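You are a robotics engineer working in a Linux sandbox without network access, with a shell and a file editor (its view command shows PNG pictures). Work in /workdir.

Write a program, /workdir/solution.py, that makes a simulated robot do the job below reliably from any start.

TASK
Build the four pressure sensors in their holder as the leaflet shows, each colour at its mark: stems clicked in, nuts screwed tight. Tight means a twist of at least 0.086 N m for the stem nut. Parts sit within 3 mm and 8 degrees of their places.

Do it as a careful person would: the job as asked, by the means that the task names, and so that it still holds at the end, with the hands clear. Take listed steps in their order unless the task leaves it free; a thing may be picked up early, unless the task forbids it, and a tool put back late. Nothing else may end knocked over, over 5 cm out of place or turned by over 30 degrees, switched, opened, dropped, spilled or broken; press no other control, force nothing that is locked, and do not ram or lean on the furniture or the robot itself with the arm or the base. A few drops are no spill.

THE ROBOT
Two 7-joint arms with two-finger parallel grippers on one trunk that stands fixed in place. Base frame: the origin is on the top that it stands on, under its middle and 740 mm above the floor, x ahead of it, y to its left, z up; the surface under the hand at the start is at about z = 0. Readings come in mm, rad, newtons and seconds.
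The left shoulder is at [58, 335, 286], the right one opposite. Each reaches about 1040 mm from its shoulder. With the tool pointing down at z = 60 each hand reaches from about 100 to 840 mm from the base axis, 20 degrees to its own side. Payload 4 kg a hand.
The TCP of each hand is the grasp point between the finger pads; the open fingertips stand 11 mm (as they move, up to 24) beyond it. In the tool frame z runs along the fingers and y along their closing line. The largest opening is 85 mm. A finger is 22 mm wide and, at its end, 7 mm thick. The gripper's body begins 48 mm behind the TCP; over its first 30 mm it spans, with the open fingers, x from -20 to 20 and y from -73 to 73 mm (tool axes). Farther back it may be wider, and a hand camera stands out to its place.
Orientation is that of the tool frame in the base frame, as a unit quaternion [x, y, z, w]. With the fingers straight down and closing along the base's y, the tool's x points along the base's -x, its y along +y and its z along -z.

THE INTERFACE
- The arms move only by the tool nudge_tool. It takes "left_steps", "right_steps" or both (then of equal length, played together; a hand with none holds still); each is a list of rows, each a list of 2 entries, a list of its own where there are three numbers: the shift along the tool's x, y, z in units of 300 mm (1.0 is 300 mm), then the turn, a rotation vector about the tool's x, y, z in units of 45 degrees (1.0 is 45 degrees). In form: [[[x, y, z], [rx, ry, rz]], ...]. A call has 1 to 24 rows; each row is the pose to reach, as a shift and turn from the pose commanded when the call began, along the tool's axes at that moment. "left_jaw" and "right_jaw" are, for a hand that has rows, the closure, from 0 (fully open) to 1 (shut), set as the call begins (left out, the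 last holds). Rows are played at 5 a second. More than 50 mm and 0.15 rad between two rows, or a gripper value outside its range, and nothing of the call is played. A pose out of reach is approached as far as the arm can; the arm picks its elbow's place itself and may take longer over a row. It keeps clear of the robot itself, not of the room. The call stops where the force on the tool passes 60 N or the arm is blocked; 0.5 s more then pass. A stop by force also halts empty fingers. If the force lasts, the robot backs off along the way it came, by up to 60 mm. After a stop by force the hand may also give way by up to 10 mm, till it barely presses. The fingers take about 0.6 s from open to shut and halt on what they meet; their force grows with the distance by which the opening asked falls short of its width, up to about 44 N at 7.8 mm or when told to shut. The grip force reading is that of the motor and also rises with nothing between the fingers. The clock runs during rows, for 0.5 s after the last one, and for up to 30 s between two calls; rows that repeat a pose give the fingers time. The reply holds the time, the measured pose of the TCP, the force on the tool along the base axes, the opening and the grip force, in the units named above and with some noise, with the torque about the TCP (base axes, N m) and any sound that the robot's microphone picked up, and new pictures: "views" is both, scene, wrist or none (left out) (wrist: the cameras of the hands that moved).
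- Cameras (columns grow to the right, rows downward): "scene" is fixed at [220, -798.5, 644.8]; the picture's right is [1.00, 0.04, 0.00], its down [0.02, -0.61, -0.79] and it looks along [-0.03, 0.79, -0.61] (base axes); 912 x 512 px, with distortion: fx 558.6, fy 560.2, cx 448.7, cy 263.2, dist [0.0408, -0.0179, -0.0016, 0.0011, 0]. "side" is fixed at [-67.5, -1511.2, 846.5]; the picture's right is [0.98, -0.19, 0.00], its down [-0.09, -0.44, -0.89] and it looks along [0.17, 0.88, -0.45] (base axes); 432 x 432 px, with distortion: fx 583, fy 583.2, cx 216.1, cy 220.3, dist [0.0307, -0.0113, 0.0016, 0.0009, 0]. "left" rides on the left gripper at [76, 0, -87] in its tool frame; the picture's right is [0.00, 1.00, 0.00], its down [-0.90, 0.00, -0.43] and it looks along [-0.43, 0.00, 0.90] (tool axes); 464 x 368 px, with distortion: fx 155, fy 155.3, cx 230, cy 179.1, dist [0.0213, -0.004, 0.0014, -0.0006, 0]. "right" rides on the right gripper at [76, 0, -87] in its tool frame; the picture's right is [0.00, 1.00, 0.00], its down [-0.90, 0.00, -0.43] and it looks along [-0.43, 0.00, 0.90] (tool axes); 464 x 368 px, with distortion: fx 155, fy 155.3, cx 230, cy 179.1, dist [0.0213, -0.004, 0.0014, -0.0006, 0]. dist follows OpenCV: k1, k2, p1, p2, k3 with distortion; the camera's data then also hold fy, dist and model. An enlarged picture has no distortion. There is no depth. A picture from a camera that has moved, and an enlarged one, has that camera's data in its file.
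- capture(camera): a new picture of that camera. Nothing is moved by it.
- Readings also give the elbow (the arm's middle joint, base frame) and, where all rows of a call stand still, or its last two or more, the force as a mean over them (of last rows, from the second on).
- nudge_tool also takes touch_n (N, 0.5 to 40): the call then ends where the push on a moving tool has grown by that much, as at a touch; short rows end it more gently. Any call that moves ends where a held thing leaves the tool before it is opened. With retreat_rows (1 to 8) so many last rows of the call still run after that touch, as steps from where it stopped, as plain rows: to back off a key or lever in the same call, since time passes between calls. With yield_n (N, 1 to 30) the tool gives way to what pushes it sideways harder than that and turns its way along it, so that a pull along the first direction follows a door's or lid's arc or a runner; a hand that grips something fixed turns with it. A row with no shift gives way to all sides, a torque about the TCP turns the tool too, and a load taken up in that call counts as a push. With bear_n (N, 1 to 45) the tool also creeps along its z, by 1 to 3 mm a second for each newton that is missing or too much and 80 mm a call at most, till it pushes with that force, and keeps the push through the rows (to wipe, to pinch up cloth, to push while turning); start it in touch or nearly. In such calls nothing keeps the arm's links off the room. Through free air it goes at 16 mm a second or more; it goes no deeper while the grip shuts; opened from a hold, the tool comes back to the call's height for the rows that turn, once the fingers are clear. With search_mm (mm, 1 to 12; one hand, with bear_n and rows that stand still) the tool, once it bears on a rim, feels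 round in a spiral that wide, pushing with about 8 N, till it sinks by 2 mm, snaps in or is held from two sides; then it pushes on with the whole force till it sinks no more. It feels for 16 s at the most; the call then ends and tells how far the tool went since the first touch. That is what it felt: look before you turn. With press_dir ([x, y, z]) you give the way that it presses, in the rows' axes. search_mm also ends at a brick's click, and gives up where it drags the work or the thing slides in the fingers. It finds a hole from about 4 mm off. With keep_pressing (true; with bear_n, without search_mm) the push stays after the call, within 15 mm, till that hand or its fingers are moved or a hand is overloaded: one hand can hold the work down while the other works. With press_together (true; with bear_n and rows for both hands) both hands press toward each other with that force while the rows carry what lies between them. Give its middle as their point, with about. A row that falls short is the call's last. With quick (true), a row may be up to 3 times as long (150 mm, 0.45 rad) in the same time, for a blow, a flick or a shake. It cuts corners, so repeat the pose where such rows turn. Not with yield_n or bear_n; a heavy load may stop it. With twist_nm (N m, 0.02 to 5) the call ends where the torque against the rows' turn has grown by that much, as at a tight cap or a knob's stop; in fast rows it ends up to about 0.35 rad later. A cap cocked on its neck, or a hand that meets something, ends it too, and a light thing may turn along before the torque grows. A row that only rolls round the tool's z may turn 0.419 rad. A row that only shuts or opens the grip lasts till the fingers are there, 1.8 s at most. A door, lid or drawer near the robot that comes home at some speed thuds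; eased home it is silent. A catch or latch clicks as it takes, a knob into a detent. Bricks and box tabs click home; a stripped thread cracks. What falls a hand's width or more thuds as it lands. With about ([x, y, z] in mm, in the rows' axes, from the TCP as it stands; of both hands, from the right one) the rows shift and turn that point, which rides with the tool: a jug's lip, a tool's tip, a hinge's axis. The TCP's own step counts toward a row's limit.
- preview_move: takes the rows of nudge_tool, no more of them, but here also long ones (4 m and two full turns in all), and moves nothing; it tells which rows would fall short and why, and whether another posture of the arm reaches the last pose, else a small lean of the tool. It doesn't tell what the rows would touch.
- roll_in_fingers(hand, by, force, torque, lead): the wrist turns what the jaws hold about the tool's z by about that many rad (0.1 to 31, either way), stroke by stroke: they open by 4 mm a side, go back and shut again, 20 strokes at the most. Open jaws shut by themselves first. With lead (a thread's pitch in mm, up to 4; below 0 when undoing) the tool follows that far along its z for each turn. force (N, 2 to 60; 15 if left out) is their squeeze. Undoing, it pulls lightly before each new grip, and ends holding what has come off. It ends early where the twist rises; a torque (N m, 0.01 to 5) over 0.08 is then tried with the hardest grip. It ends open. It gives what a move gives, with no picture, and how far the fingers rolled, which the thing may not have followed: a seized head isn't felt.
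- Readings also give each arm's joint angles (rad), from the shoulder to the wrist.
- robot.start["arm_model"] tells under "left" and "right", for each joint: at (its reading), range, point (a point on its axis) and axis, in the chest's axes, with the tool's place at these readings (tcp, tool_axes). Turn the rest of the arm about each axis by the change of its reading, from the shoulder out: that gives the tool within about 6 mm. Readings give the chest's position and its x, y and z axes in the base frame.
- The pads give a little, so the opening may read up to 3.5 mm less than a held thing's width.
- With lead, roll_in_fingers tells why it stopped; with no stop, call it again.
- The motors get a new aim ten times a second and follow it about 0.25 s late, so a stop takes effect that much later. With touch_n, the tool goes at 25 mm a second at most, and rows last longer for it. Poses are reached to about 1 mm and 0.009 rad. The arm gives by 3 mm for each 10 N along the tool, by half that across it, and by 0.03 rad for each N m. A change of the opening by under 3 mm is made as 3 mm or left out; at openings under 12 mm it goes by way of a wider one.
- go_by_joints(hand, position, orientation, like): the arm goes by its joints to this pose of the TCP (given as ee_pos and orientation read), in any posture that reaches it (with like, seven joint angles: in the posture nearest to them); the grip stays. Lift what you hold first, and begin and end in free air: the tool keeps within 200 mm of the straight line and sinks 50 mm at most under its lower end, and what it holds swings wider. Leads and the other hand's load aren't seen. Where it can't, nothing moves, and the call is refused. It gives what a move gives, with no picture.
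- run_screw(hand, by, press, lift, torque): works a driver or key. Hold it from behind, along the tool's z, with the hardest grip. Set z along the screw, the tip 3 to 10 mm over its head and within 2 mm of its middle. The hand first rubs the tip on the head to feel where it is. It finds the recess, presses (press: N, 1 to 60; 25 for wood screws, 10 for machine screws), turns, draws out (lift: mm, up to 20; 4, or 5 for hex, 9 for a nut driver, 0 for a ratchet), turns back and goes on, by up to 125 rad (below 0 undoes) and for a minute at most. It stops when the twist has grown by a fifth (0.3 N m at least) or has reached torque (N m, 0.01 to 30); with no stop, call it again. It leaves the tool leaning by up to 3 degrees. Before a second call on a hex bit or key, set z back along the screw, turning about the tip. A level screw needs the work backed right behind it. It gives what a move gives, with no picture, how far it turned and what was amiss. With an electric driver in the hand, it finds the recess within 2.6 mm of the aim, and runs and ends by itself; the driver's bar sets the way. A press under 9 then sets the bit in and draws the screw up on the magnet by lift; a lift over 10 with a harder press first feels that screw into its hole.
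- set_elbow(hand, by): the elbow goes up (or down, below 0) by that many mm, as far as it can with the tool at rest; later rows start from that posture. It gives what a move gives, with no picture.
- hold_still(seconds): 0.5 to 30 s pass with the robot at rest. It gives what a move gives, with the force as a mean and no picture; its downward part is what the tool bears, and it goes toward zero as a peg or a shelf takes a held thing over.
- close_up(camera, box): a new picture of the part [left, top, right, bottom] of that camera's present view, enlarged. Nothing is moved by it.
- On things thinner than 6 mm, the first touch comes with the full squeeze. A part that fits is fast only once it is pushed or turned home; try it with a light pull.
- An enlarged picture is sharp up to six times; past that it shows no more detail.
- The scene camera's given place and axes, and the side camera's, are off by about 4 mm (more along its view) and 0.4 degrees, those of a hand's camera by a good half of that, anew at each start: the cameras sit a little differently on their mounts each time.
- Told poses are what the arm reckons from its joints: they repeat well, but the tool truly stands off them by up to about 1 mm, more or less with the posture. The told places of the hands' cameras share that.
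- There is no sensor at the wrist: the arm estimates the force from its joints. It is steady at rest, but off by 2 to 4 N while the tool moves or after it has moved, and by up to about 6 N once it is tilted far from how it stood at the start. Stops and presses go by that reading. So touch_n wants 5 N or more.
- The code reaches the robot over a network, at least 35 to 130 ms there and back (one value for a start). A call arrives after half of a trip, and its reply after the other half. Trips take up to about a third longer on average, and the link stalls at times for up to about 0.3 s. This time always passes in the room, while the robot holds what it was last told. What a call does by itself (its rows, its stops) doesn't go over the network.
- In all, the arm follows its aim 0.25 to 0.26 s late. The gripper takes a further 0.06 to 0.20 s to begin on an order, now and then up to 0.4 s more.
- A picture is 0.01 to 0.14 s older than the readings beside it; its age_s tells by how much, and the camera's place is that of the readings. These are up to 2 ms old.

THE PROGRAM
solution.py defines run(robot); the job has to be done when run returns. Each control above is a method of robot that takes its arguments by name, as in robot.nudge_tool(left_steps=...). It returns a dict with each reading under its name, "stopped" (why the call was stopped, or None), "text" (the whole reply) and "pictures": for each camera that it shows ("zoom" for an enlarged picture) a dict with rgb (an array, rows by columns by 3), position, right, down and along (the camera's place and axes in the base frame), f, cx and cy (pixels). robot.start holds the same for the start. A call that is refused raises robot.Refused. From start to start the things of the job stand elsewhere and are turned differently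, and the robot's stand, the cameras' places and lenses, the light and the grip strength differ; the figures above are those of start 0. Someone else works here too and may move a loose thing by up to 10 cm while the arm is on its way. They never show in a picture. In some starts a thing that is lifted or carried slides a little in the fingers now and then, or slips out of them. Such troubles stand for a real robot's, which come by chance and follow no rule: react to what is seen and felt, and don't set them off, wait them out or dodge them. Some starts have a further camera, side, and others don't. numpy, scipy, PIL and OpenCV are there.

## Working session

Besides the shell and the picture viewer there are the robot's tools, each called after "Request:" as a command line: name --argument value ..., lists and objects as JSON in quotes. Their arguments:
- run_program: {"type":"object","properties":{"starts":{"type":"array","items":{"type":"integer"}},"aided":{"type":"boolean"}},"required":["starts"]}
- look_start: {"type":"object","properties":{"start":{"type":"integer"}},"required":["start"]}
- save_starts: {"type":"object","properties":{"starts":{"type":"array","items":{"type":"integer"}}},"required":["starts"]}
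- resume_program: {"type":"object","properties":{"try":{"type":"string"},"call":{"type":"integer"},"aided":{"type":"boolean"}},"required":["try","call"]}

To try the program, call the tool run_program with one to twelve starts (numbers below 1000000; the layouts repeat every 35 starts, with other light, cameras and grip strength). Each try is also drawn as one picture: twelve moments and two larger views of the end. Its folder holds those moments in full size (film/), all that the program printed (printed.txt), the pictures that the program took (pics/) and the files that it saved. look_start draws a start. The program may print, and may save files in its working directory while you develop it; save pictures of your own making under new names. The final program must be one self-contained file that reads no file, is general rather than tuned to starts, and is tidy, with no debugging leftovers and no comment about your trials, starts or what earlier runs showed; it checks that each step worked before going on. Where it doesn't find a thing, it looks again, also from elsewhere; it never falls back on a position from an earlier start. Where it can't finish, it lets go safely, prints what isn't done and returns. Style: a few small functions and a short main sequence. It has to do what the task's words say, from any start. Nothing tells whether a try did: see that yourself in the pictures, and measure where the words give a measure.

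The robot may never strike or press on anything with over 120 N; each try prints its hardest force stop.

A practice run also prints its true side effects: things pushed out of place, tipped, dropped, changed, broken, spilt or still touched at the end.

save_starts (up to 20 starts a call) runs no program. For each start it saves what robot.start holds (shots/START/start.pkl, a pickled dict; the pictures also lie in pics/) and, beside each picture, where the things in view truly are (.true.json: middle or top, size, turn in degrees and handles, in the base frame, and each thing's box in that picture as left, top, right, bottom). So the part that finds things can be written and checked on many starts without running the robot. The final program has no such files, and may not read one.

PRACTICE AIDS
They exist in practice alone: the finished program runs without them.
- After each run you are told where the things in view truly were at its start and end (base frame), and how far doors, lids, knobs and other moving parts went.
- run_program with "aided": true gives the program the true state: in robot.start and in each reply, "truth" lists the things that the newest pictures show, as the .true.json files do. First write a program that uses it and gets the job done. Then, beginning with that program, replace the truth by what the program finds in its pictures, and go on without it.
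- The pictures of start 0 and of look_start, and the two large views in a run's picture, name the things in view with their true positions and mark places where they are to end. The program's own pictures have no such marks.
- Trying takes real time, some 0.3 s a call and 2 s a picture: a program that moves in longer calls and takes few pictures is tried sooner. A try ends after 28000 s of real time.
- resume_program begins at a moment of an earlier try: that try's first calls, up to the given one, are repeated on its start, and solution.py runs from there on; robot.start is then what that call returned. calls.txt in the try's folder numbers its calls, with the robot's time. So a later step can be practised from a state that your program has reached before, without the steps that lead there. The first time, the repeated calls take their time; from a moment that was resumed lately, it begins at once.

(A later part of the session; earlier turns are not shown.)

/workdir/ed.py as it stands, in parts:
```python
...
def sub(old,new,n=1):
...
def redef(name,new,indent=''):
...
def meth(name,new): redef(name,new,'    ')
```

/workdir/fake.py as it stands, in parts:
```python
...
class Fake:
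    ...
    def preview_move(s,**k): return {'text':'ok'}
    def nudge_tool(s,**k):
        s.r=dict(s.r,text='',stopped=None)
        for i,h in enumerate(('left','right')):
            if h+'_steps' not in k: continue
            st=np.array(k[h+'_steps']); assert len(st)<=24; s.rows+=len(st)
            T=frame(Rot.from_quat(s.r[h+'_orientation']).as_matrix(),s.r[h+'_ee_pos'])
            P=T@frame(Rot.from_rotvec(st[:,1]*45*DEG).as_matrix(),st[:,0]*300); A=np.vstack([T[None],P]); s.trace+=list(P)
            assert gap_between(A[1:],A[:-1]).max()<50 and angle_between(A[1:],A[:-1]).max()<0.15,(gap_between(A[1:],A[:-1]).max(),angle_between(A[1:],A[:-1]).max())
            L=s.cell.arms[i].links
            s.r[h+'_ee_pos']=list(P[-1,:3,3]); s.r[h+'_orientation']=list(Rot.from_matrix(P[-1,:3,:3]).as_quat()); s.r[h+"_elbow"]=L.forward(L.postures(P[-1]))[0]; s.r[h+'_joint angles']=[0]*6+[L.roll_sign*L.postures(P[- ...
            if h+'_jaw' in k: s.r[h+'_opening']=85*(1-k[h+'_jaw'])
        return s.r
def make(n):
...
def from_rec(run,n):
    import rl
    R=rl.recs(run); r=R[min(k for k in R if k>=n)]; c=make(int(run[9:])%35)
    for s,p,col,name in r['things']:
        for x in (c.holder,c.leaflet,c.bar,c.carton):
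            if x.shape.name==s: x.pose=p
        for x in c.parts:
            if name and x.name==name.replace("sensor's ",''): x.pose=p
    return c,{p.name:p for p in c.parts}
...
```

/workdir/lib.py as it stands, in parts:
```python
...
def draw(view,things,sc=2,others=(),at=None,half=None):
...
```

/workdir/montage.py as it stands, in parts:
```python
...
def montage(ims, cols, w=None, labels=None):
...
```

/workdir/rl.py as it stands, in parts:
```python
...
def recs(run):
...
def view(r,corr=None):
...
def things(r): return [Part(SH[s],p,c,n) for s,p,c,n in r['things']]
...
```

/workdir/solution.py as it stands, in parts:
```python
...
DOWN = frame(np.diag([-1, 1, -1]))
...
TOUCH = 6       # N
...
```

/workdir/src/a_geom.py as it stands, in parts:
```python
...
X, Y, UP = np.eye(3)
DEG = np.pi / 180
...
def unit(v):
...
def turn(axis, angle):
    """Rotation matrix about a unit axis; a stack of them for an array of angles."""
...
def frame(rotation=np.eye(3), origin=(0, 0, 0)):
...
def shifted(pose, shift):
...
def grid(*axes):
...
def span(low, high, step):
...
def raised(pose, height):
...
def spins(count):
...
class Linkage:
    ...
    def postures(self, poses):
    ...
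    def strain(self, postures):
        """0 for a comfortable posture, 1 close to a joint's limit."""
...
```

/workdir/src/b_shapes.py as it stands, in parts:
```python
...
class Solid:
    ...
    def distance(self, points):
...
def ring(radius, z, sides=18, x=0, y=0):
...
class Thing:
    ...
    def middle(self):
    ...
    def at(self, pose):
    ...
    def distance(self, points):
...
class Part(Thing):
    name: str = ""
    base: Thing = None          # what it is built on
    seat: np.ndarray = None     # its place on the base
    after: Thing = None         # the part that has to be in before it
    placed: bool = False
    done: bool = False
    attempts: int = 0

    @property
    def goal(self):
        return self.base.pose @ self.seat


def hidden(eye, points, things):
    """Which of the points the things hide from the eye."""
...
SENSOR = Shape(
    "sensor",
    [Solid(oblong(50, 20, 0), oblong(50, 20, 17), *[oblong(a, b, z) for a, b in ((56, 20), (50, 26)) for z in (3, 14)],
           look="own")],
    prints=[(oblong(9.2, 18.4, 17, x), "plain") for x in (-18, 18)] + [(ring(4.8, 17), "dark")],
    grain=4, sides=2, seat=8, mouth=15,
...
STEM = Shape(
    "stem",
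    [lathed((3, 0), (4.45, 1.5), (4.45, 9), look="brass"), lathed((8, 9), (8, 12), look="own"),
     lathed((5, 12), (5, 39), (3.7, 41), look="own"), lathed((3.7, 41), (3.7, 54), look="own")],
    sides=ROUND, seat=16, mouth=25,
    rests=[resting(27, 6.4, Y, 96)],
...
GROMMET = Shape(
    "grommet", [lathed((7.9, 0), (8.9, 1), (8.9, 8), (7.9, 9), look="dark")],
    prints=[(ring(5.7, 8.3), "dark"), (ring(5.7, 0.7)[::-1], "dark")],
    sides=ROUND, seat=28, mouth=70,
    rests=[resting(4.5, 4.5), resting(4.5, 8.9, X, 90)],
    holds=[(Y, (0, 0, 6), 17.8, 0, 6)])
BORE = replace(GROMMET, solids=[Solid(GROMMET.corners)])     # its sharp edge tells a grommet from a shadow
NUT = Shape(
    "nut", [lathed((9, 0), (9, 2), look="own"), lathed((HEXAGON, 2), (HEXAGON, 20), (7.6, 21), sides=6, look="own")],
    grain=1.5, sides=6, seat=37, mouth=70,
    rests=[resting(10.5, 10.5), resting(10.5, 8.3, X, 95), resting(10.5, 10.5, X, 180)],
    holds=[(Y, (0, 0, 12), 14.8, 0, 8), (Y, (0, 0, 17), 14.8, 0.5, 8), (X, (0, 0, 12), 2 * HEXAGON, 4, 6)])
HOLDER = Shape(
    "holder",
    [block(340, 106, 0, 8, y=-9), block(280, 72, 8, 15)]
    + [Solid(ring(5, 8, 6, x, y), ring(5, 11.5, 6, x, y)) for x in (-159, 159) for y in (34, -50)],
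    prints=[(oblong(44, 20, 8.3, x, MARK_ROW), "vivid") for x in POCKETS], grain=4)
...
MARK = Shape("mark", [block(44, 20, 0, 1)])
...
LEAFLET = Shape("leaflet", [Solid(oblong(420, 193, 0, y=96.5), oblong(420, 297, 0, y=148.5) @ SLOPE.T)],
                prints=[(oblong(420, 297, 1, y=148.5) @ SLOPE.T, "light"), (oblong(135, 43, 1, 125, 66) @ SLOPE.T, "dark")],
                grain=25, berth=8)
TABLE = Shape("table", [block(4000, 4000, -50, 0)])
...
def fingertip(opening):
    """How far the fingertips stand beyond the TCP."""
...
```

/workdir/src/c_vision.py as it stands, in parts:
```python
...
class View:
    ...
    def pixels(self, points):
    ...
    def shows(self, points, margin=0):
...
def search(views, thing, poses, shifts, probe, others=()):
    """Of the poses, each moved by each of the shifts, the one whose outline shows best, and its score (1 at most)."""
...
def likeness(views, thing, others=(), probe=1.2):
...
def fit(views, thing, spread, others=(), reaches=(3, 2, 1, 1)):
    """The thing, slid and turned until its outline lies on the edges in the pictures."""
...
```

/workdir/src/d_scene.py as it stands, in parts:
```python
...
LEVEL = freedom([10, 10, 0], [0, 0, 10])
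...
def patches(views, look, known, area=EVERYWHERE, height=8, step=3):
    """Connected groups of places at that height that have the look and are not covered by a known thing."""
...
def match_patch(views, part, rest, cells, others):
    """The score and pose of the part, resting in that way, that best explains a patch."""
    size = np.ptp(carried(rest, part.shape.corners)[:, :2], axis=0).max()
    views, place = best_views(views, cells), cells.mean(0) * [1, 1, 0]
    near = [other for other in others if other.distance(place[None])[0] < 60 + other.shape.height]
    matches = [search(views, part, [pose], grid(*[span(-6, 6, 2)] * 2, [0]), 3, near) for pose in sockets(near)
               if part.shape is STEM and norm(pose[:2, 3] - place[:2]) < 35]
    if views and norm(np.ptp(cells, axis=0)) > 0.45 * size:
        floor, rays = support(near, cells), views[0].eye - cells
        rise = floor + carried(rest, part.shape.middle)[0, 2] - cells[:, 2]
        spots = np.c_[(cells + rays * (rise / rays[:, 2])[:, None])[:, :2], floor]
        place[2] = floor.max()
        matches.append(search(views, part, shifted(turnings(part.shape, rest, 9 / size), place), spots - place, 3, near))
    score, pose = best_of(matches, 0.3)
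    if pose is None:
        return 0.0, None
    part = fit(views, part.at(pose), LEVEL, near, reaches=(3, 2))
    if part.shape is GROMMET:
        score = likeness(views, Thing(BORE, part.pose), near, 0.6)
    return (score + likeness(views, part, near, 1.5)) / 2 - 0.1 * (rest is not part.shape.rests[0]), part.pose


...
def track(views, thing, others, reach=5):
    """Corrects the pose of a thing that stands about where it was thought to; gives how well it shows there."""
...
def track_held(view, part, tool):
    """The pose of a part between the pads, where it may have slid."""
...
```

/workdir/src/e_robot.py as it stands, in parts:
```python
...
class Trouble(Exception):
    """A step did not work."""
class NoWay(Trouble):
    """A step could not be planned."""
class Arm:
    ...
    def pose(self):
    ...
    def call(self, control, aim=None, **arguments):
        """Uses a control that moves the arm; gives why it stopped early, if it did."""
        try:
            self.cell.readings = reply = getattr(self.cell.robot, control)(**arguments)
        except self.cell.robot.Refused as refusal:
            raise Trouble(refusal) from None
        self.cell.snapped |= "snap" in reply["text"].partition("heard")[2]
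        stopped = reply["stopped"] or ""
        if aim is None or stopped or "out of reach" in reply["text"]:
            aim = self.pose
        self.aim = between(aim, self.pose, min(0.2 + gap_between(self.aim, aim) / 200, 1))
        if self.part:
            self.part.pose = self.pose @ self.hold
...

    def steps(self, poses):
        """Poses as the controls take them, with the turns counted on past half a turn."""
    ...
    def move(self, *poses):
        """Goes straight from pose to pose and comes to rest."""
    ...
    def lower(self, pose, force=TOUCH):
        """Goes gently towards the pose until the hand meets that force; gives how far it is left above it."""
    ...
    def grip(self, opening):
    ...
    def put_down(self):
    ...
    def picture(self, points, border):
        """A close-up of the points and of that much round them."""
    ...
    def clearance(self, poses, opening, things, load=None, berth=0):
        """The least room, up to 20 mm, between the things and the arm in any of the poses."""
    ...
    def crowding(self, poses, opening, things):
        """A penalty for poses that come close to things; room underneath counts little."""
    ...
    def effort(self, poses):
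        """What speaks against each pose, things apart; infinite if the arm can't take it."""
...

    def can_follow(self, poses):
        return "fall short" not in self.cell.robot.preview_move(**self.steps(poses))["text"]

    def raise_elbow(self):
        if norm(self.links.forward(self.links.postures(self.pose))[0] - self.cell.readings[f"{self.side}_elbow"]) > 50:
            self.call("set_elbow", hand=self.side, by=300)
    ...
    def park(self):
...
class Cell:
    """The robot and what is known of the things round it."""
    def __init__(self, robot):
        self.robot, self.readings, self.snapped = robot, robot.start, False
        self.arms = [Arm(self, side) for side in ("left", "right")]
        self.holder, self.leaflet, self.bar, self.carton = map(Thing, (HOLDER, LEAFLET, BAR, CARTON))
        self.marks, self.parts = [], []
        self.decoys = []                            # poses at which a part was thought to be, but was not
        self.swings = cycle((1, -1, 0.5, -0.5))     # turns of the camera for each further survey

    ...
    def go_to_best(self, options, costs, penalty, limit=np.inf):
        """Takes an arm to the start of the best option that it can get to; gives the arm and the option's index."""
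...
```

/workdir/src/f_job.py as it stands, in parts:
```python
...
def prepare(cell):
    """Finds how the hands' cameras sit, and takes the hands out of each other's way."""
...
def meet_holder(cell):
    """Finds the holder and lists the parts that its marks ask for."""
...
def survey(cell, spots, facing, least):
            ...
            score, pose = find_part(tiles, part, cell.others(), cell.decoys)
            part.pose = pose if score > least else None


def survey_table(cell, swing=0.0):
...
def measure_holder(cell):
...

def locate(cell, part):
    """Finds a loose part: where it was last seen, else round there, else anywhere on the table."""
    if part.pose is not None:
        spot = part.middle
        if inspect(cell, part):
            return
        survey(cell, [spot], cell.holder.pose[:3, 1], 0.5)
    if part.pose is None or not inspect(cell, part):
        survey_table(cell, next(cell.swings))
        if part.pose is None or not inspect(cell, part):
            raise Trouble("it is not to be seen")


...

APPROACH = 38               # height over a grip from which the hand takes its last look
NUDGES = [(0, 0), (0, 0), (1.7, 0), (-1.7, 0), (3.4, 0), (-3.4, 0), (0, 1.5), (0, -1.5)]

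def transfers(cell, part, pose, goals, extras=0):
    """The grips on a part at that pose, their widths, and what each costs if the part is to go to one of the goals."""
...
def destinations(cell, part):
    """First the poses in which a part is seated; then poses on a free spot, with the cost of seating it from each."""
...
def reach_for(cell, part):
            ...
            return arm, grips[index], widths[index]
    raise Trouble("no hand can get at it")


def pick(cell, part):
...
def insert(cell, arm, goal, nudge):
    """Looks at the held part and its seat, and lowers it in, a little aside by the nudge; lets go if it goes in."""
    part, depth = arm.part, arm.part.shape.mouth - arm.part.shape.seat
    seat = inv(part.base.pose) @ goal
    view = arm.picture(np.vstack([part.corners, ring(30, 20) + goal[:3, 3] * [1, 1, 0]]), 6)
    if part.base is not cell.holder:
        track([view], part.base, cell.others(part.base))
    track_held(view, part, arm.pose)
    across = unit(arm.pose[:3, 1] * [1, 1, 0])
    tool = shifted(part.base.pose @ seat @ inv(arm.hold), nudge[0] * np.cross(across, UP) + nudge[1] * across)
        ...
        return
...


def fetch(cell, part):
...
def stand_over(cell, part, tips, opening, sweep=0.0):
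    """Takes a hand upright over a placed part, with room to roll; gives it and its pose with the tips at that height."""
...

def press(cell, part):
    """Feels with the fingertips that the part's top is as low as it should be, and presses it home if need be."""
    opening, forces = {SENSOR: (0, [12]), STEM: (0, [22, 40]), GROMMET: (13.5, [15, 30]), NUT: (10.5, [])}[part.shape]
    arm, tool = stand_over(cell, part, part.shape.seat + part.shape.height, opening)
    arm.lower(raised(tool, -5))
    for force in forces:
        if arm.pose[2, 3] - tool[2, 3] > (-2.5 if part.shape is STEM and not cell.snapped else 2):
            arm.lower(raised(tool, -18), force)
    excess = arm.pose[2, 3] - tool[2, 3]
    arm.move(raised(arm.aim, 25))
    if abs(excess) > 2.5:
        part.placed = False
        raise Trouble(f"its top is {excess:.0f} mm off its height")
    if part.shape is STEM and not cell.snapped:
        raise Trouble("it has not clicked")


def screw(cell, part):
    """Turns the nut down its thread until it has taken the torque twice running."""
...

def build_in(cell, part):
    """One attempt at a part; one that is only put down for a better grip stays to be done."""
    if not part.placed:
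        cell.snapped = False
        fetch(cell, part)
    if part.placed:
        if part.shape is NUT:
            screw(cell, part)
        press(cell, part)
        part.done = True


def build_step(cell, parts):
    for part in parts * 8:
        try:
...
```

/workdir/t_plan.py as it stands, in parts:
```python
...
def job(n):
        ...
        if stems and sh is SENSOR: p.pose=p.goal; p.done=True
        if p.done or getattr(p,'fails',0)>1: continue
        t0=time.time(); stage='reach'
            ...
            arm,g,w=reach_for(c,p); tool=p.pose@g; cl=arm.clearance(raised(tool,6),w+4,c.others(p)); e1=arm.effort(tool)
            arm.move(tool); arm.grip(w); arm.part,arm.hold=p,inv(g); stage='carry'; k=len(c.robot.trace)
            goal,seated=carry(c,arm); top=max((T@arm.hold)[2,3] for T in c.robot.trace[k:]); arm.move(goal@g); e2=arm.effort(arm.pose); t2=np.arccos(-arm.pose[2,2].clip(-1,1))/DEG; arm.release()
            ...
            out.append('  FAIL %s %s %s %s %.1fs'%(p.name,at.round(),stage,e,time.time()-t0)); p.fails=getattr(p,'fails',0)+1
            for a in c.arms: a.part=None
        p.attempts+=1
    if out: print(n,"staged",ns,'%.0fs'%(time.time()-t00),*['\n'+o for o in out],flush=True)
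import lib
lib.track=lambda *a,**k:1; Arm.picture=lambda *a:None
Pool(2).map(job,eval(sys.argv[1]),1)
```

```bash
cd /workdir && cat > tmp/a.py <<'E'
from fake import *
from rl import *
R=recs('020_start13'); ims=[]
ns=[n for n,r in R.items() if r['fn'] and 'survey' in r['fn'][-1]]; print(len(ns))
V=[view(R[n]) for n in ns[:30]]; tiles=[v for v in V if v.f>200]
r=R[min(k for k in R if k>ns[29])]; oth=things(r); print([t.middle for t in oth if t.shape is GROMMET])
oth=[t for t in oth if t.shape is not GROMMET]
part=Part(GROMMET,None,'dark','g'); alike=[o for o in oth if o.shape not in (TABLE,HOLDER,MARK)]
G=patches(tiles,'dark',alike); print(len(G))
for q in np.array([[461,263,4.],[573,-360,4]]):
    for v in V:
        if v.shows(q) and not v.hidden(q[None],alike)[0]: ims.append(draw(v,[],2,at=q,half=80)); print(round(v.f),v.eye,unit(v.eye-q)[2])
    for c in G:
        if norm(c-q,axis=1).min()<15: print(len(c),match_patch(tiles,part,GROMMET.rests[0],c,oth)[0])
cv2.imwrite('tmp/m.png',montage(ims,7))
E
python3 - < tmp/a.py
```

```text
155
[array([447.13,  41.73,   4.5 ]), array([ 571.25, -360.89,    4.5 ]), array([461.4 , 262.38,   4.5 ]), array([302.06, -68.81,   4.5 ])]
20
158 [295.8  141.14 452.72] 0.9093535754310166
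550 [295.8  141.14 452.72] 0.9093535357469813
158 [214.19 172.25 389.25] 0.8259275241599071
550 [214.19 172.25 389.15] 0.8258593478499552
158 [209.63 -90.82 436.49] 0.7058571152456634
550 [209.63 -90.82 436.49] 0.7058571152456634
158 [317.77 -91.81 412.44] 0.7297894587866476
42 0.9467005205276372
158 [317.77 -91.81 412.44] 0.7409164498115599
552 [317.77 -91.81 412.54] 0.7409983151059798
158 [ 341.33 -180.19  462.33] 0.8423313213604577
552 [ 341.33 -180.19  462.33] 0.8423311987625884
158 [ 427.6  -144.14  462.63] 0.8697211695604525
552 [ 427.6  -144.14  462.53] 0.8696748810388379
51 0.9531402587890625
```

View /workdir/tmp/m.png

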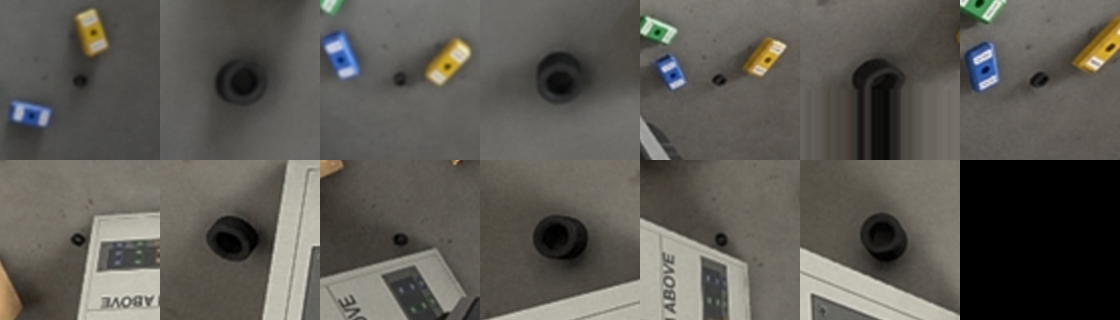

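```bash
cd /workdir && grep -E "grommet|TROUBLE" runs/020_start13/log.txt | awk '$1>100' | grep -E "find_part|TROUBLE|build_in" | sed -e "s/ sensor's//; s/  */ /g; s/ax\[[^]]*\]//" | cut -c1-140 | awk '$1>340' | head -36
```

```text
 343 518.9 TROUBLE no hand can get at it
 348 533.3 TROUBLE no hand can get at it
 348 533.3 > build_in red grommet
 355 553.5 < find_part red grommet 0.93,[447.4 42.6 0. ] [447.4 42.6 4.5]  ERR[-0.6 -0.4 -0.5] 
 376 587.6 > build_in yellow grommet
 383 595.3 < find_part yellow grommet 0.51,[ 571.7 -365. 0. ] [ 571.7 -365. 4.5]  ERR[-1.3 -5. -0.5] 
 391 602.0 < find_part yellow grommet 0.64,[ 703.5 -505.5 8.9] [ 703.4 -510. 8.9]  ERR[ 130.4 -150. 3.9] 
 398 614.4 < find_part yellow grommet 0.00, None 
 448 655.1 < find_part yellow grommet 0.62,[ 570.5 -359.5 0. ] [ 570.5 -359.5 4.5]  ERR[-2.5 0.5 -0.5] cpu1.5
 453 661.6 < find_part yellow grommet 0.60,[ 570.8 -361.2 0. ] [ 570.8 -361.2 4.5]  ERR[-2.2 -1.2 -0.5] 
 453 661.6 TROUBLE it is not to be seen
 453 661.6 > build_in blue grommet
 458 666.4 < find_part blue grommet 0.89,[302. -68.4 0. ] [302. -68.4 4.5]  ERR[-2. -0.4 -0.5] 
 480 703.4 > build_in yellow grommet
 536 763.8 < find_part yellow grommet 0.54,[ 423.5 -734.4 8.9] [ 424.4 -729.9 8.9]  ERR[-148.6 -369.9 3.9] cpu1.3
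 541 770.3 < find_part yellow grommet 0.50,[ 388.6 -740.5 0. ] [ 388.6 -740.5 4.5]  ERR[-184.4 -380.5 -0.5] 
 541 770.3 TROUBLE it is not to be seen
 541 770.3 > build_in yellow grommet
 591 811.7 < find_part yellow grommet 0.59,[ 215.8 -723.9 0. ] [ 215.8 -723.9 4.5]  ERR[-357.2 -363.9 -0.5] cpu1.1
 597 819.7 < find_part yellow grommet 0.34,[ 204.6 -742.2 0. ] [ 204.6 -742.2 4.5]  ERR[-368.4 -382.2 -0.5] 
 597 819.7 TROUBLE it is not to be seen
 597 819.7 > build_in yellow grommet
 647 866.3 < find_part yellow grommet 0.47,[328.6 76.9 8. ] [328.6 76.9 12.5]  ERR[-51.4 51.9 -20.5] cpu1.3
 652 873.8 < find_part yellow grommet 0.51,[331.1 77.4 8. ] [331.1 77.4 12.5]  ERR[-48.9 52.4 -20.5] 
 652 873.8 TROUBLE it is not to be seen
```

```bash
cd /workdir && cat > tmp/a.py <<'E'
from fake import *
from rl import *
R=recs('020_start13'); ims=[]
for n in [n for n,r in R.items() if r['fn'] and 'inspect' in r['fn'][-1] and 376<n<460]:
    r=R[n]; v=view(r); ims.append(draw(v,[Thing(GROMMET,frame(origin=(571.5,-360.5,0)))]+[t for t in things(r) if t.shape is LEAFLET],1,others=[t for t in things(r) if t.shape is not GROMMET])); print(n,v.eye,v.f)
for n in 383,480: print([(t.name,t.middle) for t in things(R[min(k for k in R if k>=n)]) if t.shape is GROMMET])
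cv2.imwrite('tmp/m.png',montage(ims,3))
E
python3 - < tmp/a.py
```

```text
381 [ 569.14 -322.52  207.46] 458.0
383 [ 569.44 -399.52  207.76] 459.0
396 [ 664.92 -464.65  186.01] 407.3
398 [ 740.92 -464.95  185.31] 407.9
451 [ 553.71 -288.94  224.12] 512.8
453 [ 501.2  -341.74  223.62] 513.4
456 [334.9  -47.42 208.26] 455.3
458 [268.2  -85.82 207.46] 455.9
[("red sensor's grommet", array([379.02,  23.18,  32.5 ])), ("yellow sensor's grommet", array([ 571.25, -360.89,    4.5 ])), ("green sensor's grommet", array([461.4 , 262.38,   4.5 ])), ("blue sensor's grommet", array([302.06, -68.81,   4.5 ]))]
[("red sensor's grommet", array([379.02,  23.18,  32.5 ])), ("green sensor's grommet", array([461.4 , 262.38,   4.5 ])), ("blue sensor's grommet", array([ 378.85, -186.31,   32.5 ]))]
```

View /workdir/tmp/m.png

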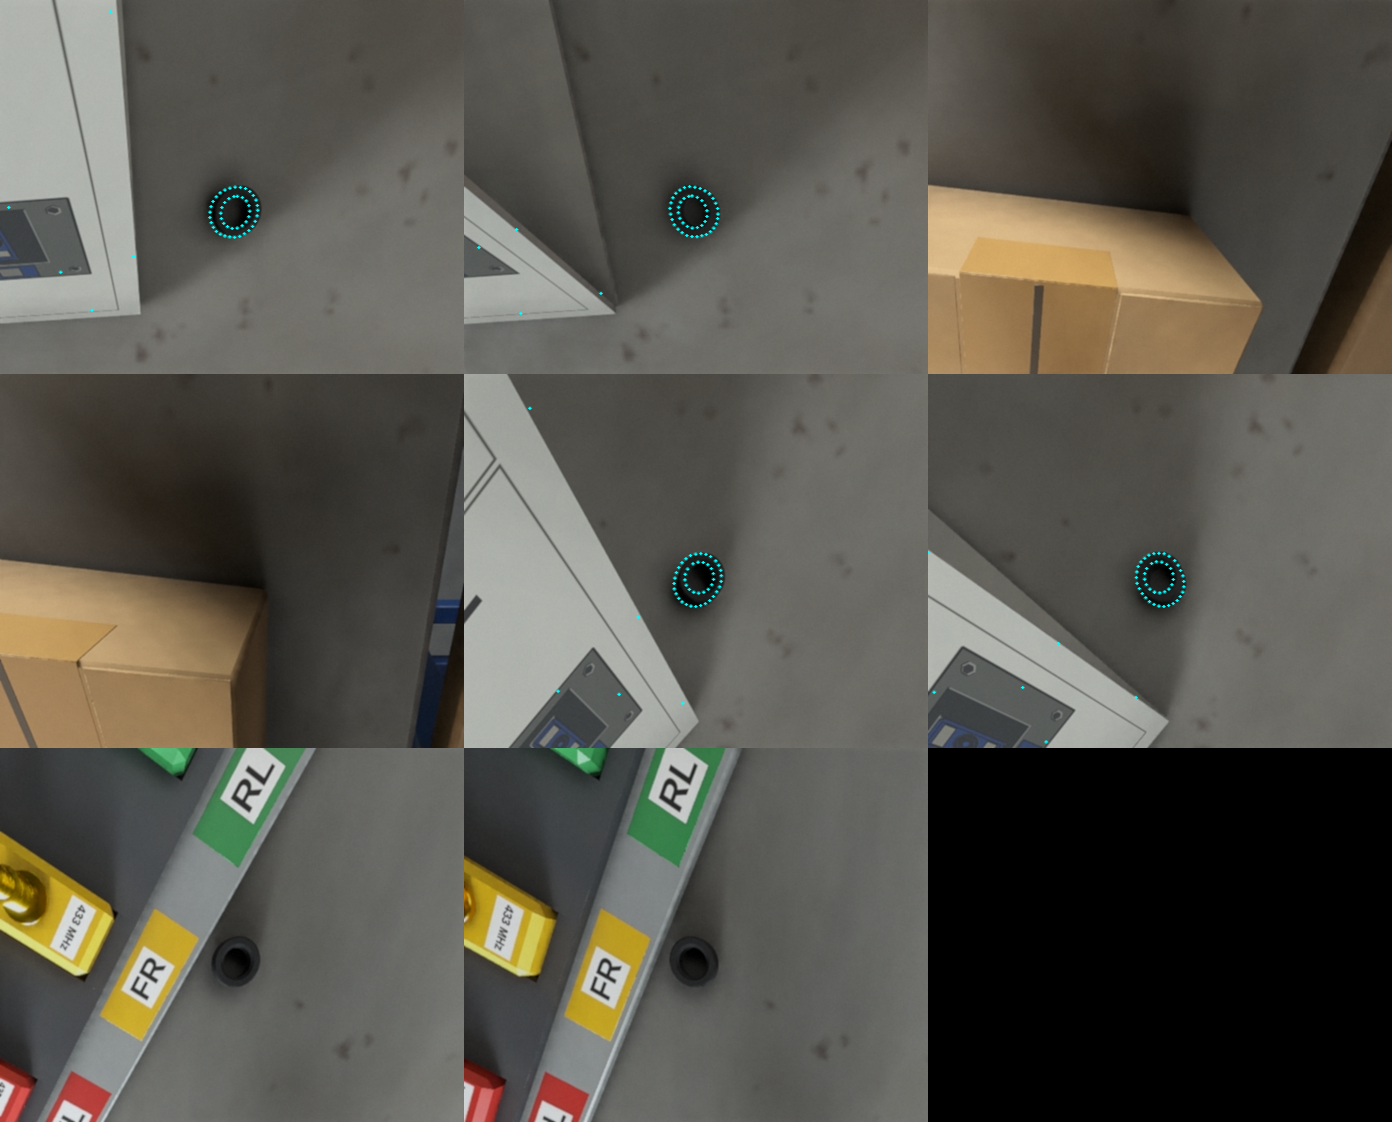

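```bash
cd /workdir && cat > tmp/a.py <<'E'
from fake import *
from rl import *
R=recs('020_start13'); ims=[]
for ns in (381,383),(451,453):
    V=[view(R[n]) for n in ns]; oth=[t for t in things(R[ns[0]]) if t.shape is not GROMMET]
    g=fit(V,Thing(GROMMET,frame(origin=(571.5,-360.5,0))),LEVEL); print(g.middle,likeness(V,g,oth,1.5),likeness(V,Thing(BORE,g.pose),oth,.6),likeness(V,g,oth,3))
    alike=[o for o in oth if o.shape not in (TABLE,HOLDER,MARK)]
    for c in patches(V,'dark',alike,g.middle[:2,None]+[-50,50]): print(len(c),c.mean(0),c.min(0),c.max(0),match_patch(V,Part(GROMMET),GROMMET.rests[0],c,oth)[0],search(V,g,[g.pose],grid(*[span(-6,6,1)]*2,[0]),3,oth))
    for v in V:
        u,w=v.pixels(g.middle).round().astype(int); print(v.rgb[w,u-40:u+41:4].mean(1).round()); ims.append(np.uint8(np.clip(draw(v,[],3,at=g.middle,half=150)*3.,0,255)))
cv2.imwrite('tmp/m.png',montage(ims,4))
E
python3 - < tmp/a.py
```

```text
[ 571.64 -361.26    4.5 ] 0.7954957840290475 0.6622956064012315 0.7253968259121509
32 [ 572.37 -359.51    8.  ] [ 565.76 -370.08    8.  ] [ 580.46 -349.5     8.  ] 0.7303214704454932 (np.float64(0.8190663926144863), array([[   1.  ,   -0.01,    0.  ,  573.64],
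       [   0.01,    1.  ,    0.  , -361.26],
       [   0.  ,    0.  ,    1.  ,    0.  ],
       [   0.  ,    0.  ,    0.  ,    1.  ]]))
[66. 58. 49. 31. 19. 13. 31. 32. 36. 32. 28. 15.  3.  1.  9. 32. 35. 72. 73. 76. 80.]
[60. 55. 49. 39. 24. 28. 23. 29. 31. 31. 27. 22. 11. 15. 32. 32. 57. 66. 67. 70. 75.]
[ 570.73 -361.07    4.5 ] 0.8364616062330164 0.653208900900448 0.7661212423573369
40 [ 570.29 -359.09    8.  ] [ 561.91 -369.9     8.  ] [ 579.56 -349.31    8.  ] 0.7465790092487774 (np.float64(0.8696834730065387), array([[   0.98,    0.18,    0.  ,  573.73],
       [  -0.18,    0.98,    0.  , -361.07],
       [   0.  ,    0.  ,    1.  ,    0.  ],
       [   0.  ,    0.  ,    0.  ,    1.  ]]))
[68. 61. 53. 44. 32. 15. 32. 31. 29. 28. 20.  6.  0.  0. 11. 35. 38. 79. 86. 92. 95.]
[68. 63. 54. 50. 28. 30. 27. 30. 29. 27. 22. 17.  6. 17. 36. 32. 65. 76. 85. 93. 96.]
```

View /workdir/tmp/m.png

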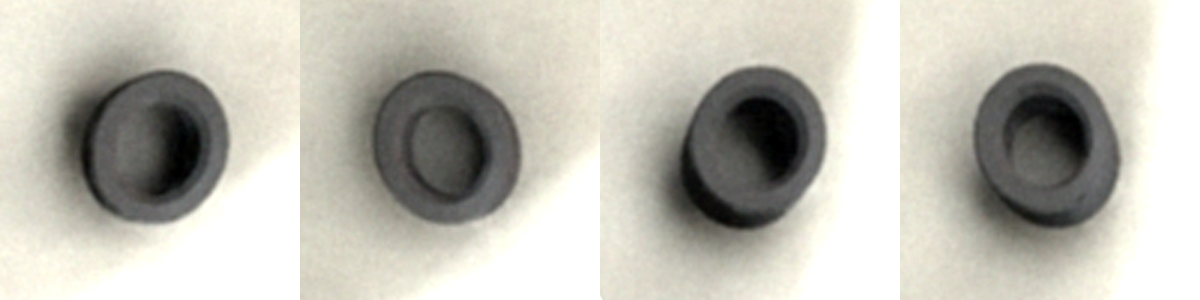

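```bash
cd /workdir && rm -rf old/src_c6 && cp -r src old/src_c6 && python3 - <<'E'
from ed import *
sub('''    part = fit(views, part.at(pose), LEVEL, near, reaches=(3, 2))
''','''    pose = search(views, part, [pose], grid(*[span(-4, 4, 1)] * 2, [0]), 1.5, near)[1]
    part = fit(views, part.at(pose), LEVEL, near, reaches=(2.5, 1.5))
''')
redef('track_held','')
sub('''    track_held(view, part, arm.pose)
''','')
sub('''    view = arm.picture(np.vstack([part.corners, ring(30, 20) + goal[:3, 3] * [1, 1, 0]]), 6)
    if part.base is not cell.holder:
        track([view], part.base, cell.others(part.base))
''','''    if part.base is not cell.holder:
        track([arm.picture(part.base.corners, 8)], part.base, cell.others(part.base))
''')
sub('"""Looks at the held part and its seat, and lowers it in, a little aside by the nudge; lets go if it goes in."""','"""Looks at the held part\'s seat and lowers it in, a little aside by the nudge; lets go if it goes in."""')
sub('''            part.pose = pose if score > least else None
''','''            part.pose = pose if score > least else None
''')
sub('''    done: bool = False
''','''    clicked: bool = False
    done: bool = False
''')
sub('''        self.cell.snapped |= "snap" in reply["text"].partition("heard")[2]
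''','''        if self.cell.current and "snap" in reply["text"].partition("heard")[2]:
            self.cell.current.clicked = True
''')
sub('''        self.robot, self.readings, self.snapped = robot, robot.start, False
''','''        self.robot, self.readings = robot, robot.start
''')
sub('''        self.marks, self.parts = [], []
''','''        self.marks, self.parts = [], []
        self.current = None                         # the part that is being built in
''')
redef('press','''
def press(cell, part):
    """Feels with the fingertips that the part's top is as low as it should be, and presses it home if need be."""
    opening, forces = {SENSOR: (0, [12]), STEM: (0, [24, 40]), GROMMET: (13.5, [15, 30]), NUT: (10.5, [])}[part.shape]
    arm, tool = stand_over(cell, part, part.shape.seat + part.shape.height, opening)
    arm.lower(raised(tool, -5))
    for force in forces:
        if arm.pose[2, 3] - tool[2, 3] > (-2.5 if part.shape is STEM and not part.clicked else 2):
            arm.lower(raised(tool, -0.8 * force), force)
    excess = arm.pose[2, 3] - tool[2, 3]
    arm.move(raised(arm.pose, 25))
    if abs(excess) > 2.5:
        part.placed = False
        raise Trouble(f"its top is {excess:.0f} mm off its height")
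    if part.shape is STEM and not part.clicked and part.attempts < ATTEMPTS - 1:
        raise Trouble("it has not clicked")
''')
sub("    arm.move(raised(arm.pose, 25))\n    if abs(excess)","    arm.move(raised(tool, excess + 25))\n    if abs(excess)")
redef('build_in','''
def build_in(cell, part):
    """One attempt at a part; one that is only put down or pushed for a better grip stays to be done."""
    cell.current = part
    if not part.placed:
        fetch(cell, part)
    if part.placed:
        if part.shape is NUT:
            screw(cell, part)
        press(cell, part)
        part.done = True
''')
sub("for part in parts * 8:","for part in parts * ATTEMPTS:")
sub('''APPROACH = 38 ''','''ATTEMPTS = 10
APPROACH = 38 ''')
sub('''    raise Trouble("no hand can get at it")
''','''    raise NoWay("no hand can get at it")


def pushes(part, others):
    """Ways for the fingertips to push a part along the table: start and end points, and what each costs."""
    corners, others = part.corners, [other for other in others if other.shape is not TABLE]
    for way in spins(12)[:, :3, 0]:
        first, *rooms = [min(other.distance(corners + gone * way).min() for other in others) for gone in span(0, PUSH, 6)]
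        for height in np.arange(corners[:, 2].min() + 3, corners[:, 2].max() - 2, 3):
            target = corners[corners[:, 2] > height + 2]
            touch = target.mean(0) + way * ((target - target.mean(0)) @ way).min()
            touch[2] = height
            if min(rooms) > min(first - 0.5, 2):
                yield touch - 20 * way, touch + (PUSH - 8) * way, (
                    height / 5 - min(rooms[-1], 25) / 5 + norm(part.middle + PUSH * way - 400 * X) / 10)


def shove(cell, part):
    """Pushes a part that no grip reaches towards more room, with the fingers shut."""
    others = cell.others(part)
    hands = (spins(12)[:, None] @ DOWN @ frame(turn(Y, span(-60, 60, 20) * DEG))).reshape(-1, 4, 4)
    hands = shifted(hands, 11 * abs(hands[:, 2, :1]) * UP) @ frame(origin=-fingertip(0) * UP)
    ways = [(frame(origin=[start + APPROACH * UP, *np.linspace(start, end, 4)]) @ hand, cost)
            for start, end, cost in pushes(part, others) for hand in hands]
    if ways:
        options, costs = map(np.array, zip(*ways))
        arm, index = cell.go_to_best(options, costs, lambda arm, index: arm.crowding(options[index], 0, others))
        arm.grip(0)
        if arm.lower(options[index, 1]) < 2:
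            arm.lower(options[index, -1], 2 * TOUCH)
        arm.shunned.append(options[index, 1])
        part.pose = shifted(part.pose, 0.7 * (arm.pose - options[index, 1])[:3, 3] * [1, 1, 0])
''')
sub('''NUDGES = [''','''PUSH = 30                   # how far a part is pushed at a time
NUDGES = [''')
sub('''    locate(cell, part)
    arm = pick(cell, part)
    try:
        for nudge in NUDGES:
''','''    locate(cell, part)
    try:
        arm = pick(cell, part)
    except NoWay:
        if part.attempts:
            shove(cell, part)
        raise
    try:
        for nudge in NUDGES:
''')
redef('run','''
def stand_down(cell):
    """Puts down whatever is still held, and takes the hands clear."""
    for arm in sorted(cell.arms, key=lambda arm: not arm.part):
        with suppress(Trouble):
            if arm.part:
                arm.put_down()
            arm.park()


def run(robot):
    cell = Cell(robot)
    try:
        prepare(cell)
        meet_holder(cell)
        survey_table(cell)
        measure_holder(cell)
        for shape in SENSOR, STEM, GROMMET, NUT:
            build_step(cell, [part for part in cell.parts if part.shape is shape])
    except Trouble as trouble:
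        print(f"stopped: {trouble}")
    stand_down(cell)
    undone = [part.name for part in cell.parts if not part.done] if cell.parts else ["everything"]
    print("not done:", ", ".join(undone) or "nothing")
''')
meth('can_follow','''
    def can_follow(self, poses):
        with suppress(self.cell.robot.Refused):
            return "fall short" not in self.cell.robot.preview_move(**self.steps(poses))["text"]
''')
E
sed -i 's/^    def nudge_tool(s,\*\*k):/    def go_by_joints(s,hand,**k):\n        a=s.cell.arms[hand=="right"]; print("  GO_BY_JOINTS from",a.pose[:3,3]); put(a,a.parking); return s.r\n&/' fake.py
python3 - <<'E'
s=open('/workdir/t_plan.py').read()
s=s.replace("*3:","*6:").replace("getattr(p,'fails',0)>1","getattr(p,'fails',0)>4")
s=s.replace("""            for a in c.arms: a.part=None
""","""            for a in c.arms: a.part=None
            if stage=='reach' and p.attempts:
                try: t0=time.time(); shove(c,p); a=min(c.arms,key=lambda a:a.pose[2,3]); out.append('   shoved to %s hand %s %s %s %.1fs'%(p.middle.round(),a.side,a.pose[:3,3].round(),a.pose[:3,2],time.time()-t0))
                except Trouble as e: out.append('   NO SHOVE %s %.1f'%(e,time.time()-t0))
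""").replace("240*DEG","50*DEG")
open('/workdir/t_plan.py','w').write(s)
E
time python3 t_plan.py "[13,2,28,33,23,17]" | cut -c1-150
```

```text
multiprocessing.pool.RemoteTraceback: 
"""
Traceback (most recent call last):
  File "/workdir/t_plan.py", line 16, in job
    goal,seated=carry(c,arm); top=max((T@arm.hold)[2,3] for T in c.robot.trace[k:]); arm.move(goal@g); e2=arm.effort(arm.pose); t2=np.arccos(-arm.pose[2,2].clip(-1,1))/DEG; arm.release()
                ~~~~~^^^^^^^
  File "/workdir/src/f_job.py", line 234, in carry
    _, index = cell.go_to_best(options, extras,
               ~~~~~~~~~~~~~~~^^^^^^^^^^^^^^^^^
  File "/workdir/src/e_robot.py", line 253, in go_to_best
    if self.arms[side].travel(*options[index]):
       ~~~~~~~~~~~~~~~~~~~~~~^^^^^^^^^^^^^^^^^
  File "/workdir/src/e_robot.py", line 192, in travel
    self.move(*route)
    ~~~~~~~~~^^^^^^^^
  File "/workdir/src/e_robot.py", line 79, in move
    stopped = self.follow(np.vstack([line(*leg, 45) for leg in pairwise([self.aim, *poses, *poses[-1:] * 2])]))
  File "/workdir/src/e_robot.py", line 73, in follow
    stopped = self.call("nudge_tool", rows[-1], **self.steps(rows), **options)
  File "/workdir/src/e_robot.py", line 57, in call
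    if self.opening < self.width - 4 or "left the" in stopped:
                      ~~~~~~~~~~~^~~
TypeError: unsupported operand type(s) for -: 'NoneType' and 'int'
"""

The above exception was the direct cause of the following exception:

Traceback (most recent call last):
  File "/workdir/t_plan.py", line 33, in <module>
    Pool(2).map(job,eval(sys.argv[1]),1)
    ~~~~~~~~~~~^^^^^^^^^^^^^^^^^^^^^^^^^
TypeError: unsupported operand type(s) for -: 'NoneType' and 'int'

real	0m1.902s
user	0m3.018s
sys	0m0.116s
```

```bash
cd /workdir && sed -i 's/arm.part,arm.hold=p,inv(g);/arm.part,arm.hold,arm.width=p,inv(g),w;/' t_plan.py && time python3 t_plan.py "[13,2,28,33,23,17]" 2>&1 | tail -60 | cut -c1-150
```

```text
2 staged 0 21s 
  FAIL yellow stem [945.  40.   6.] reach no hand can get at it 2.0s 
  FAIL yellow stem [945.  40.   6.] reach no hand can get at it 2.3s 
   shoved to [945.  69.   6.] hand left [912.  66.  33.] [ 0.87 -0.   -0.5 ] 0.4s 
  FAIL yellow stem [945.  69.   6.] reach no hand can get at it 2.3s 
   shoved to [920.  84.   6.] hand left [895.  89.  30.] [ 0.87 -0.   -0.5 ] 0.2s 
  FAIL yellow stem [920.  84.   6.] reach no hand can get at it 2.4s 
   shoved to [895.  99.   6.] hand left [875. 103.  34.] [ 0.64  0.   -0.77] 0.2s 
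  FAIL yellow stem [895.  99.   6.] reach no hand can get at it 2.5s 
   shoved to [865.  99.   6.] hand left [851. 118.  34.] [ 0.56 -0.32 -0.77] 0.2s
28 staged 3 18s 
  FAIL red stem [834.  79.   6.] reach no hand can get at it 2.5s 
  FAIL red stem [834.  79.   6.] reach no hand can get at it 2.2s 
   shoved to [809.  93.   6.] hand left [816.  90.  28.] [ 0.64 -0.   -0.77] 0.2s
13 staged 0 49s 
  FAIL green stem [ 406. -277.    6.] reach no hand can get at it 10.2s 
  FAIL green stem [ 406. -277.    6.] reach no hand can get at it 9.9s 
   shoved to [ 421. -302.    6.] hand right [ 422. -308.   38.] [-0.34  0.   -0.94] 2.1s 
  FAIL blue grommet [ 549. -728.    9.] reach no hand can get at it 3.7s 
  FAIL blue grommet [ 549. -728.    9.] reach no hand can get at it 3.8s 
   shoved to [ 549. -699.    9.] hand right [ 549. -713.   27.] [ 0.  0. -1.] 0.2s 
  FAIL blue grommet [ 549. -699.    9.] reach no hand can get at it 3.8s 
   shoved to [ 549. -669.    9.] hand right [ 549. -684.   27.] [ 0.  0. -1.] 0.2s 
  FAIL blue grommet [ 549. -669.    9.] reach no hand can get at it 4.0s 
   shoved to [ 549. -640.    9.] hand right [ 549. -654.   27.] [ 0.  0. -1.] 0.2s 
  FAIL blue grommet [ 549. -640.    9.] reach no hand can get at it 3.9s 
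   shoved to [ 549. -611.    9.] hand right [ 549. -625.   27.] [ 0. -0. -1.] 0.2s
33 staged 1 13s 
  FAIL yellow stem [933.  66.   6.] reach no hand can get at it 1.7s 
  FAIL yellow stem [933.  66.   6.] reach no hand can get at it 1.9s 
   shoved to [907.  81.   6.] hand left [917.  65.  30.] [ 0.87 -0.   -0.5 ] 0.2s 
  FAIL yellow stem [907.  81.   6.] reach no hand can get at it 2.4s 
   shoved to [882.  95.   6.] hand left [889.  84.  37.] [ 0.64 -0.   -0.77] 0.3s 
  yellow stem [882.  95.   6.] left w10 tilt 51/45 eff 2.5/0.9 clr -7.2 top 95  0.3s
17 staged 3 26s 
  FAIL yellow nut [ 227. -228.   11.] reach no hand can get at it 1.7s 
  FAIL yellow nut [ 227. -228.   11.] reach no hand can get at it 1.6s 
   shoved to [ 242. -203.   11.] hand left [ 238. -210.   29.] [-0.17 -0.3  -0.94] 0.3s 
  FAIL yellow nut [ 242. -203.   11.] reach no hand can get at it 1.6s 
   shoved to [ 257. -177.   11.] hand left [ 248. -191.   27.] [ 0.  0. -1.] 0.2s 
  FAIL yellow nut [ 257. -177.   11.] reach no hand can get at it 1.6s 
   shoved to [ 271. -152.   11.] hand left [ 263. -166.   27.] [ 0.  0. -1.] 0.2s 
  FAIL yellow nut [ 271. -152.   11.] reach no hand can get at it 1.6s 
   shoved to [ 286. -126.   11.] hand left [ 278. -140.   27.] [ 0.  0. -1.] 0.2s
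23 staged 3 37s 
  FAIL yellow stem [ 291. -424.    6.] reach no hand can get at it 4.6s 
  FAIL yellow stem [ 291. -424.    6.] reach no hand can get at it 4.7s 
   shoved to [ 291. -395.    6.] hand right [ 277. -441.   34.] [ 0.32  0.56 -0.77] 1.9s
real	1m25.964s
user	2m42.921s
sys	0m0.519s
```

```bash
cd /workdir && cat > tmp/a.py <<'E'
from fake import *
c=make(17); print([p.pose[:3,2] for p in c.parts if p.name=='yellow nut'])
c=make(2); N={p.name:p for p in c.parts}; p=N['yellow stem']; print(c.leaflet.corners.round(),c.bar.middle)
for q in c.parts[:4]: q.pose=q.goal
for d in (0,0,0),(-80,59,0):
    p.pose=shifted(p.pose,d)
    seated,goals,extras=list(destinations(c,p))[2]
    g,w,(opt,costs,pen)=transfers(c,p,p.pose,goals,extras)
    for k,a in enumerate(c.arms):
        st=a.links.strain(a.links.postures(opt)).max(1); ok=np.flatnonzero(st<1); print(a.side,len(opt),len(ok),np.isfinite(a.effort(opt).max(1)).sum(),np.isfinite(costs[k][ok]).sum())
        for i in ok[np.argsort(st[ok])][::max(1,len(ok)//6)]:
            print('  ',w[i],round(np.arccos(-opt[i,1,2,2])/DEG),round(st[i],2),a.effort(opt[i]),round(opt[i,1,2]@[103,0,-74,1]),{repr(t):round(a.clearance(opt[i,1],w[i]+4,[t])) for t in c.others(p) if a.clearance(opt[i,1],w[i]+4,[t])<.6})
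E
python3 - < tmp/a.py | cut -c1-170
```

```text
[array([ 0., -0., -1.])]
[[766. 373.   0.]
 [346. 371.   0.]
 [347. 178.   0.]
 [767. 180.   0.]
 [766. 315. 265.]
 [346. 312. 265.]
 [347. 178.   0.]
 [767. 180.   0.]] [819.55  21.82   8.  ]
left 5370 14 8 1
   10.0 54 0.09 [1.33  inf] -16 {'dark table': -13, 'dark leaflet': -17, 'dark stem block': -1, 'red stem': -9}
   10.0 54 0.1 [1.33  inf] -15 {'dark table': -12, 'dark leaflet': -17, 'dark stem block': -1, 'red stem': -8, 'blue stem': 0}
   16.0 54 0.18 [1.38  inf] -15 {'dark table': -12, 'dark leaflet': -14, 'dark stem block': -5, 'blue stem': -3}
   16.0 54 0.18 [1.38  inf] -14 {'dark table': -11, 'dark leaflet': -13, 'dark stem block': -5, 'blue stem': -3}
   16.0 54 0.18 [1.39  inf] -12 {'dark table': -9, 'dark leaflet': -13, 'dark stem block': -5, 'blue stem': -4}
   16.0 54 0.19 [1.4  1.44] 151 {'dark leaflet': -13, 'dark stem block': -8}
   16.0 39 0.97 [3.5  3.47] 20 {'dark leaflet': -18, 'dark stem block': -7}
right 5370 24 12 11
   54.4 60 0.47 [inf inf] -32 {'dark table': -30, 'dark stem block': -5}
   54.4 60 0.53 [inf inf] -31 {'dark table': -29, 'dark stem block': -3}
   54.4 59 0.56 [2.15 2.69] 147 {'dark table': 0, 'dark stem block': -6}
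   54.4 59 0.67 [inf inf] -28 {'dark table': -26, 'dark stem block': -2}
   54.4 59 0.71 [inf inf] -30 {'dark table': -28, 'dark stem block': 0}
   54.4 60 0.95 [3.42 4.67] 146 {'dark table': -2, 'dark stem block': -9}
left 5370 62 56 21
   10.0 39 0.0 [0.69 0.69] 19 {'dark leaflet': -8, 'red stem': -1}
   16.0 39 0.0 [0.69 0.69] 152 {'red stem': -2}
   16.0 24 0.0 [0.26 0.26] 138 {'red stem': -2}
   10.0 54 0.27 [1.38 1.54] 151 {'dark leaflet': -38, 'red stem': -2}
   16.0 54 0.39 [1.52  inf] -14 {'dark table': -11, 'dark leaflet': -50, 'red stem': -3}
   53.0 31 0.51 [1.75 1.61] 137 {'dark table': -4}
   10.0 24 1.0 [3.24 2.5 ] 53 {'dark leaflet': -12, 'red stem': -3}
right 5370 270 135 111
   54.4 44 0.0 [1.03  inf] 5 {'dark table': 0, 'dark stem block': -9}
   54.4 60 0.0 [1.78 1.78] 146 {'dark table': -1, 'dark stem block': -8, 'blue stem': 0}
   54.4 60 0.0 [2.1 2.1] 147 {'dark table': -2, 'dark stem block': -10}
   54.4 58 0.12 [inf inf] -27 {'dark table': -25, 'dark stem block': -21}
   54.4 60 0.34 [1.99 2.19] 146 {'dark table': -1, 'dark stem block': -9, 'blue stem': -7}
   54.4 60 0.61 [2.18 2.8 ] 147 {'dark stem block': -8}
```

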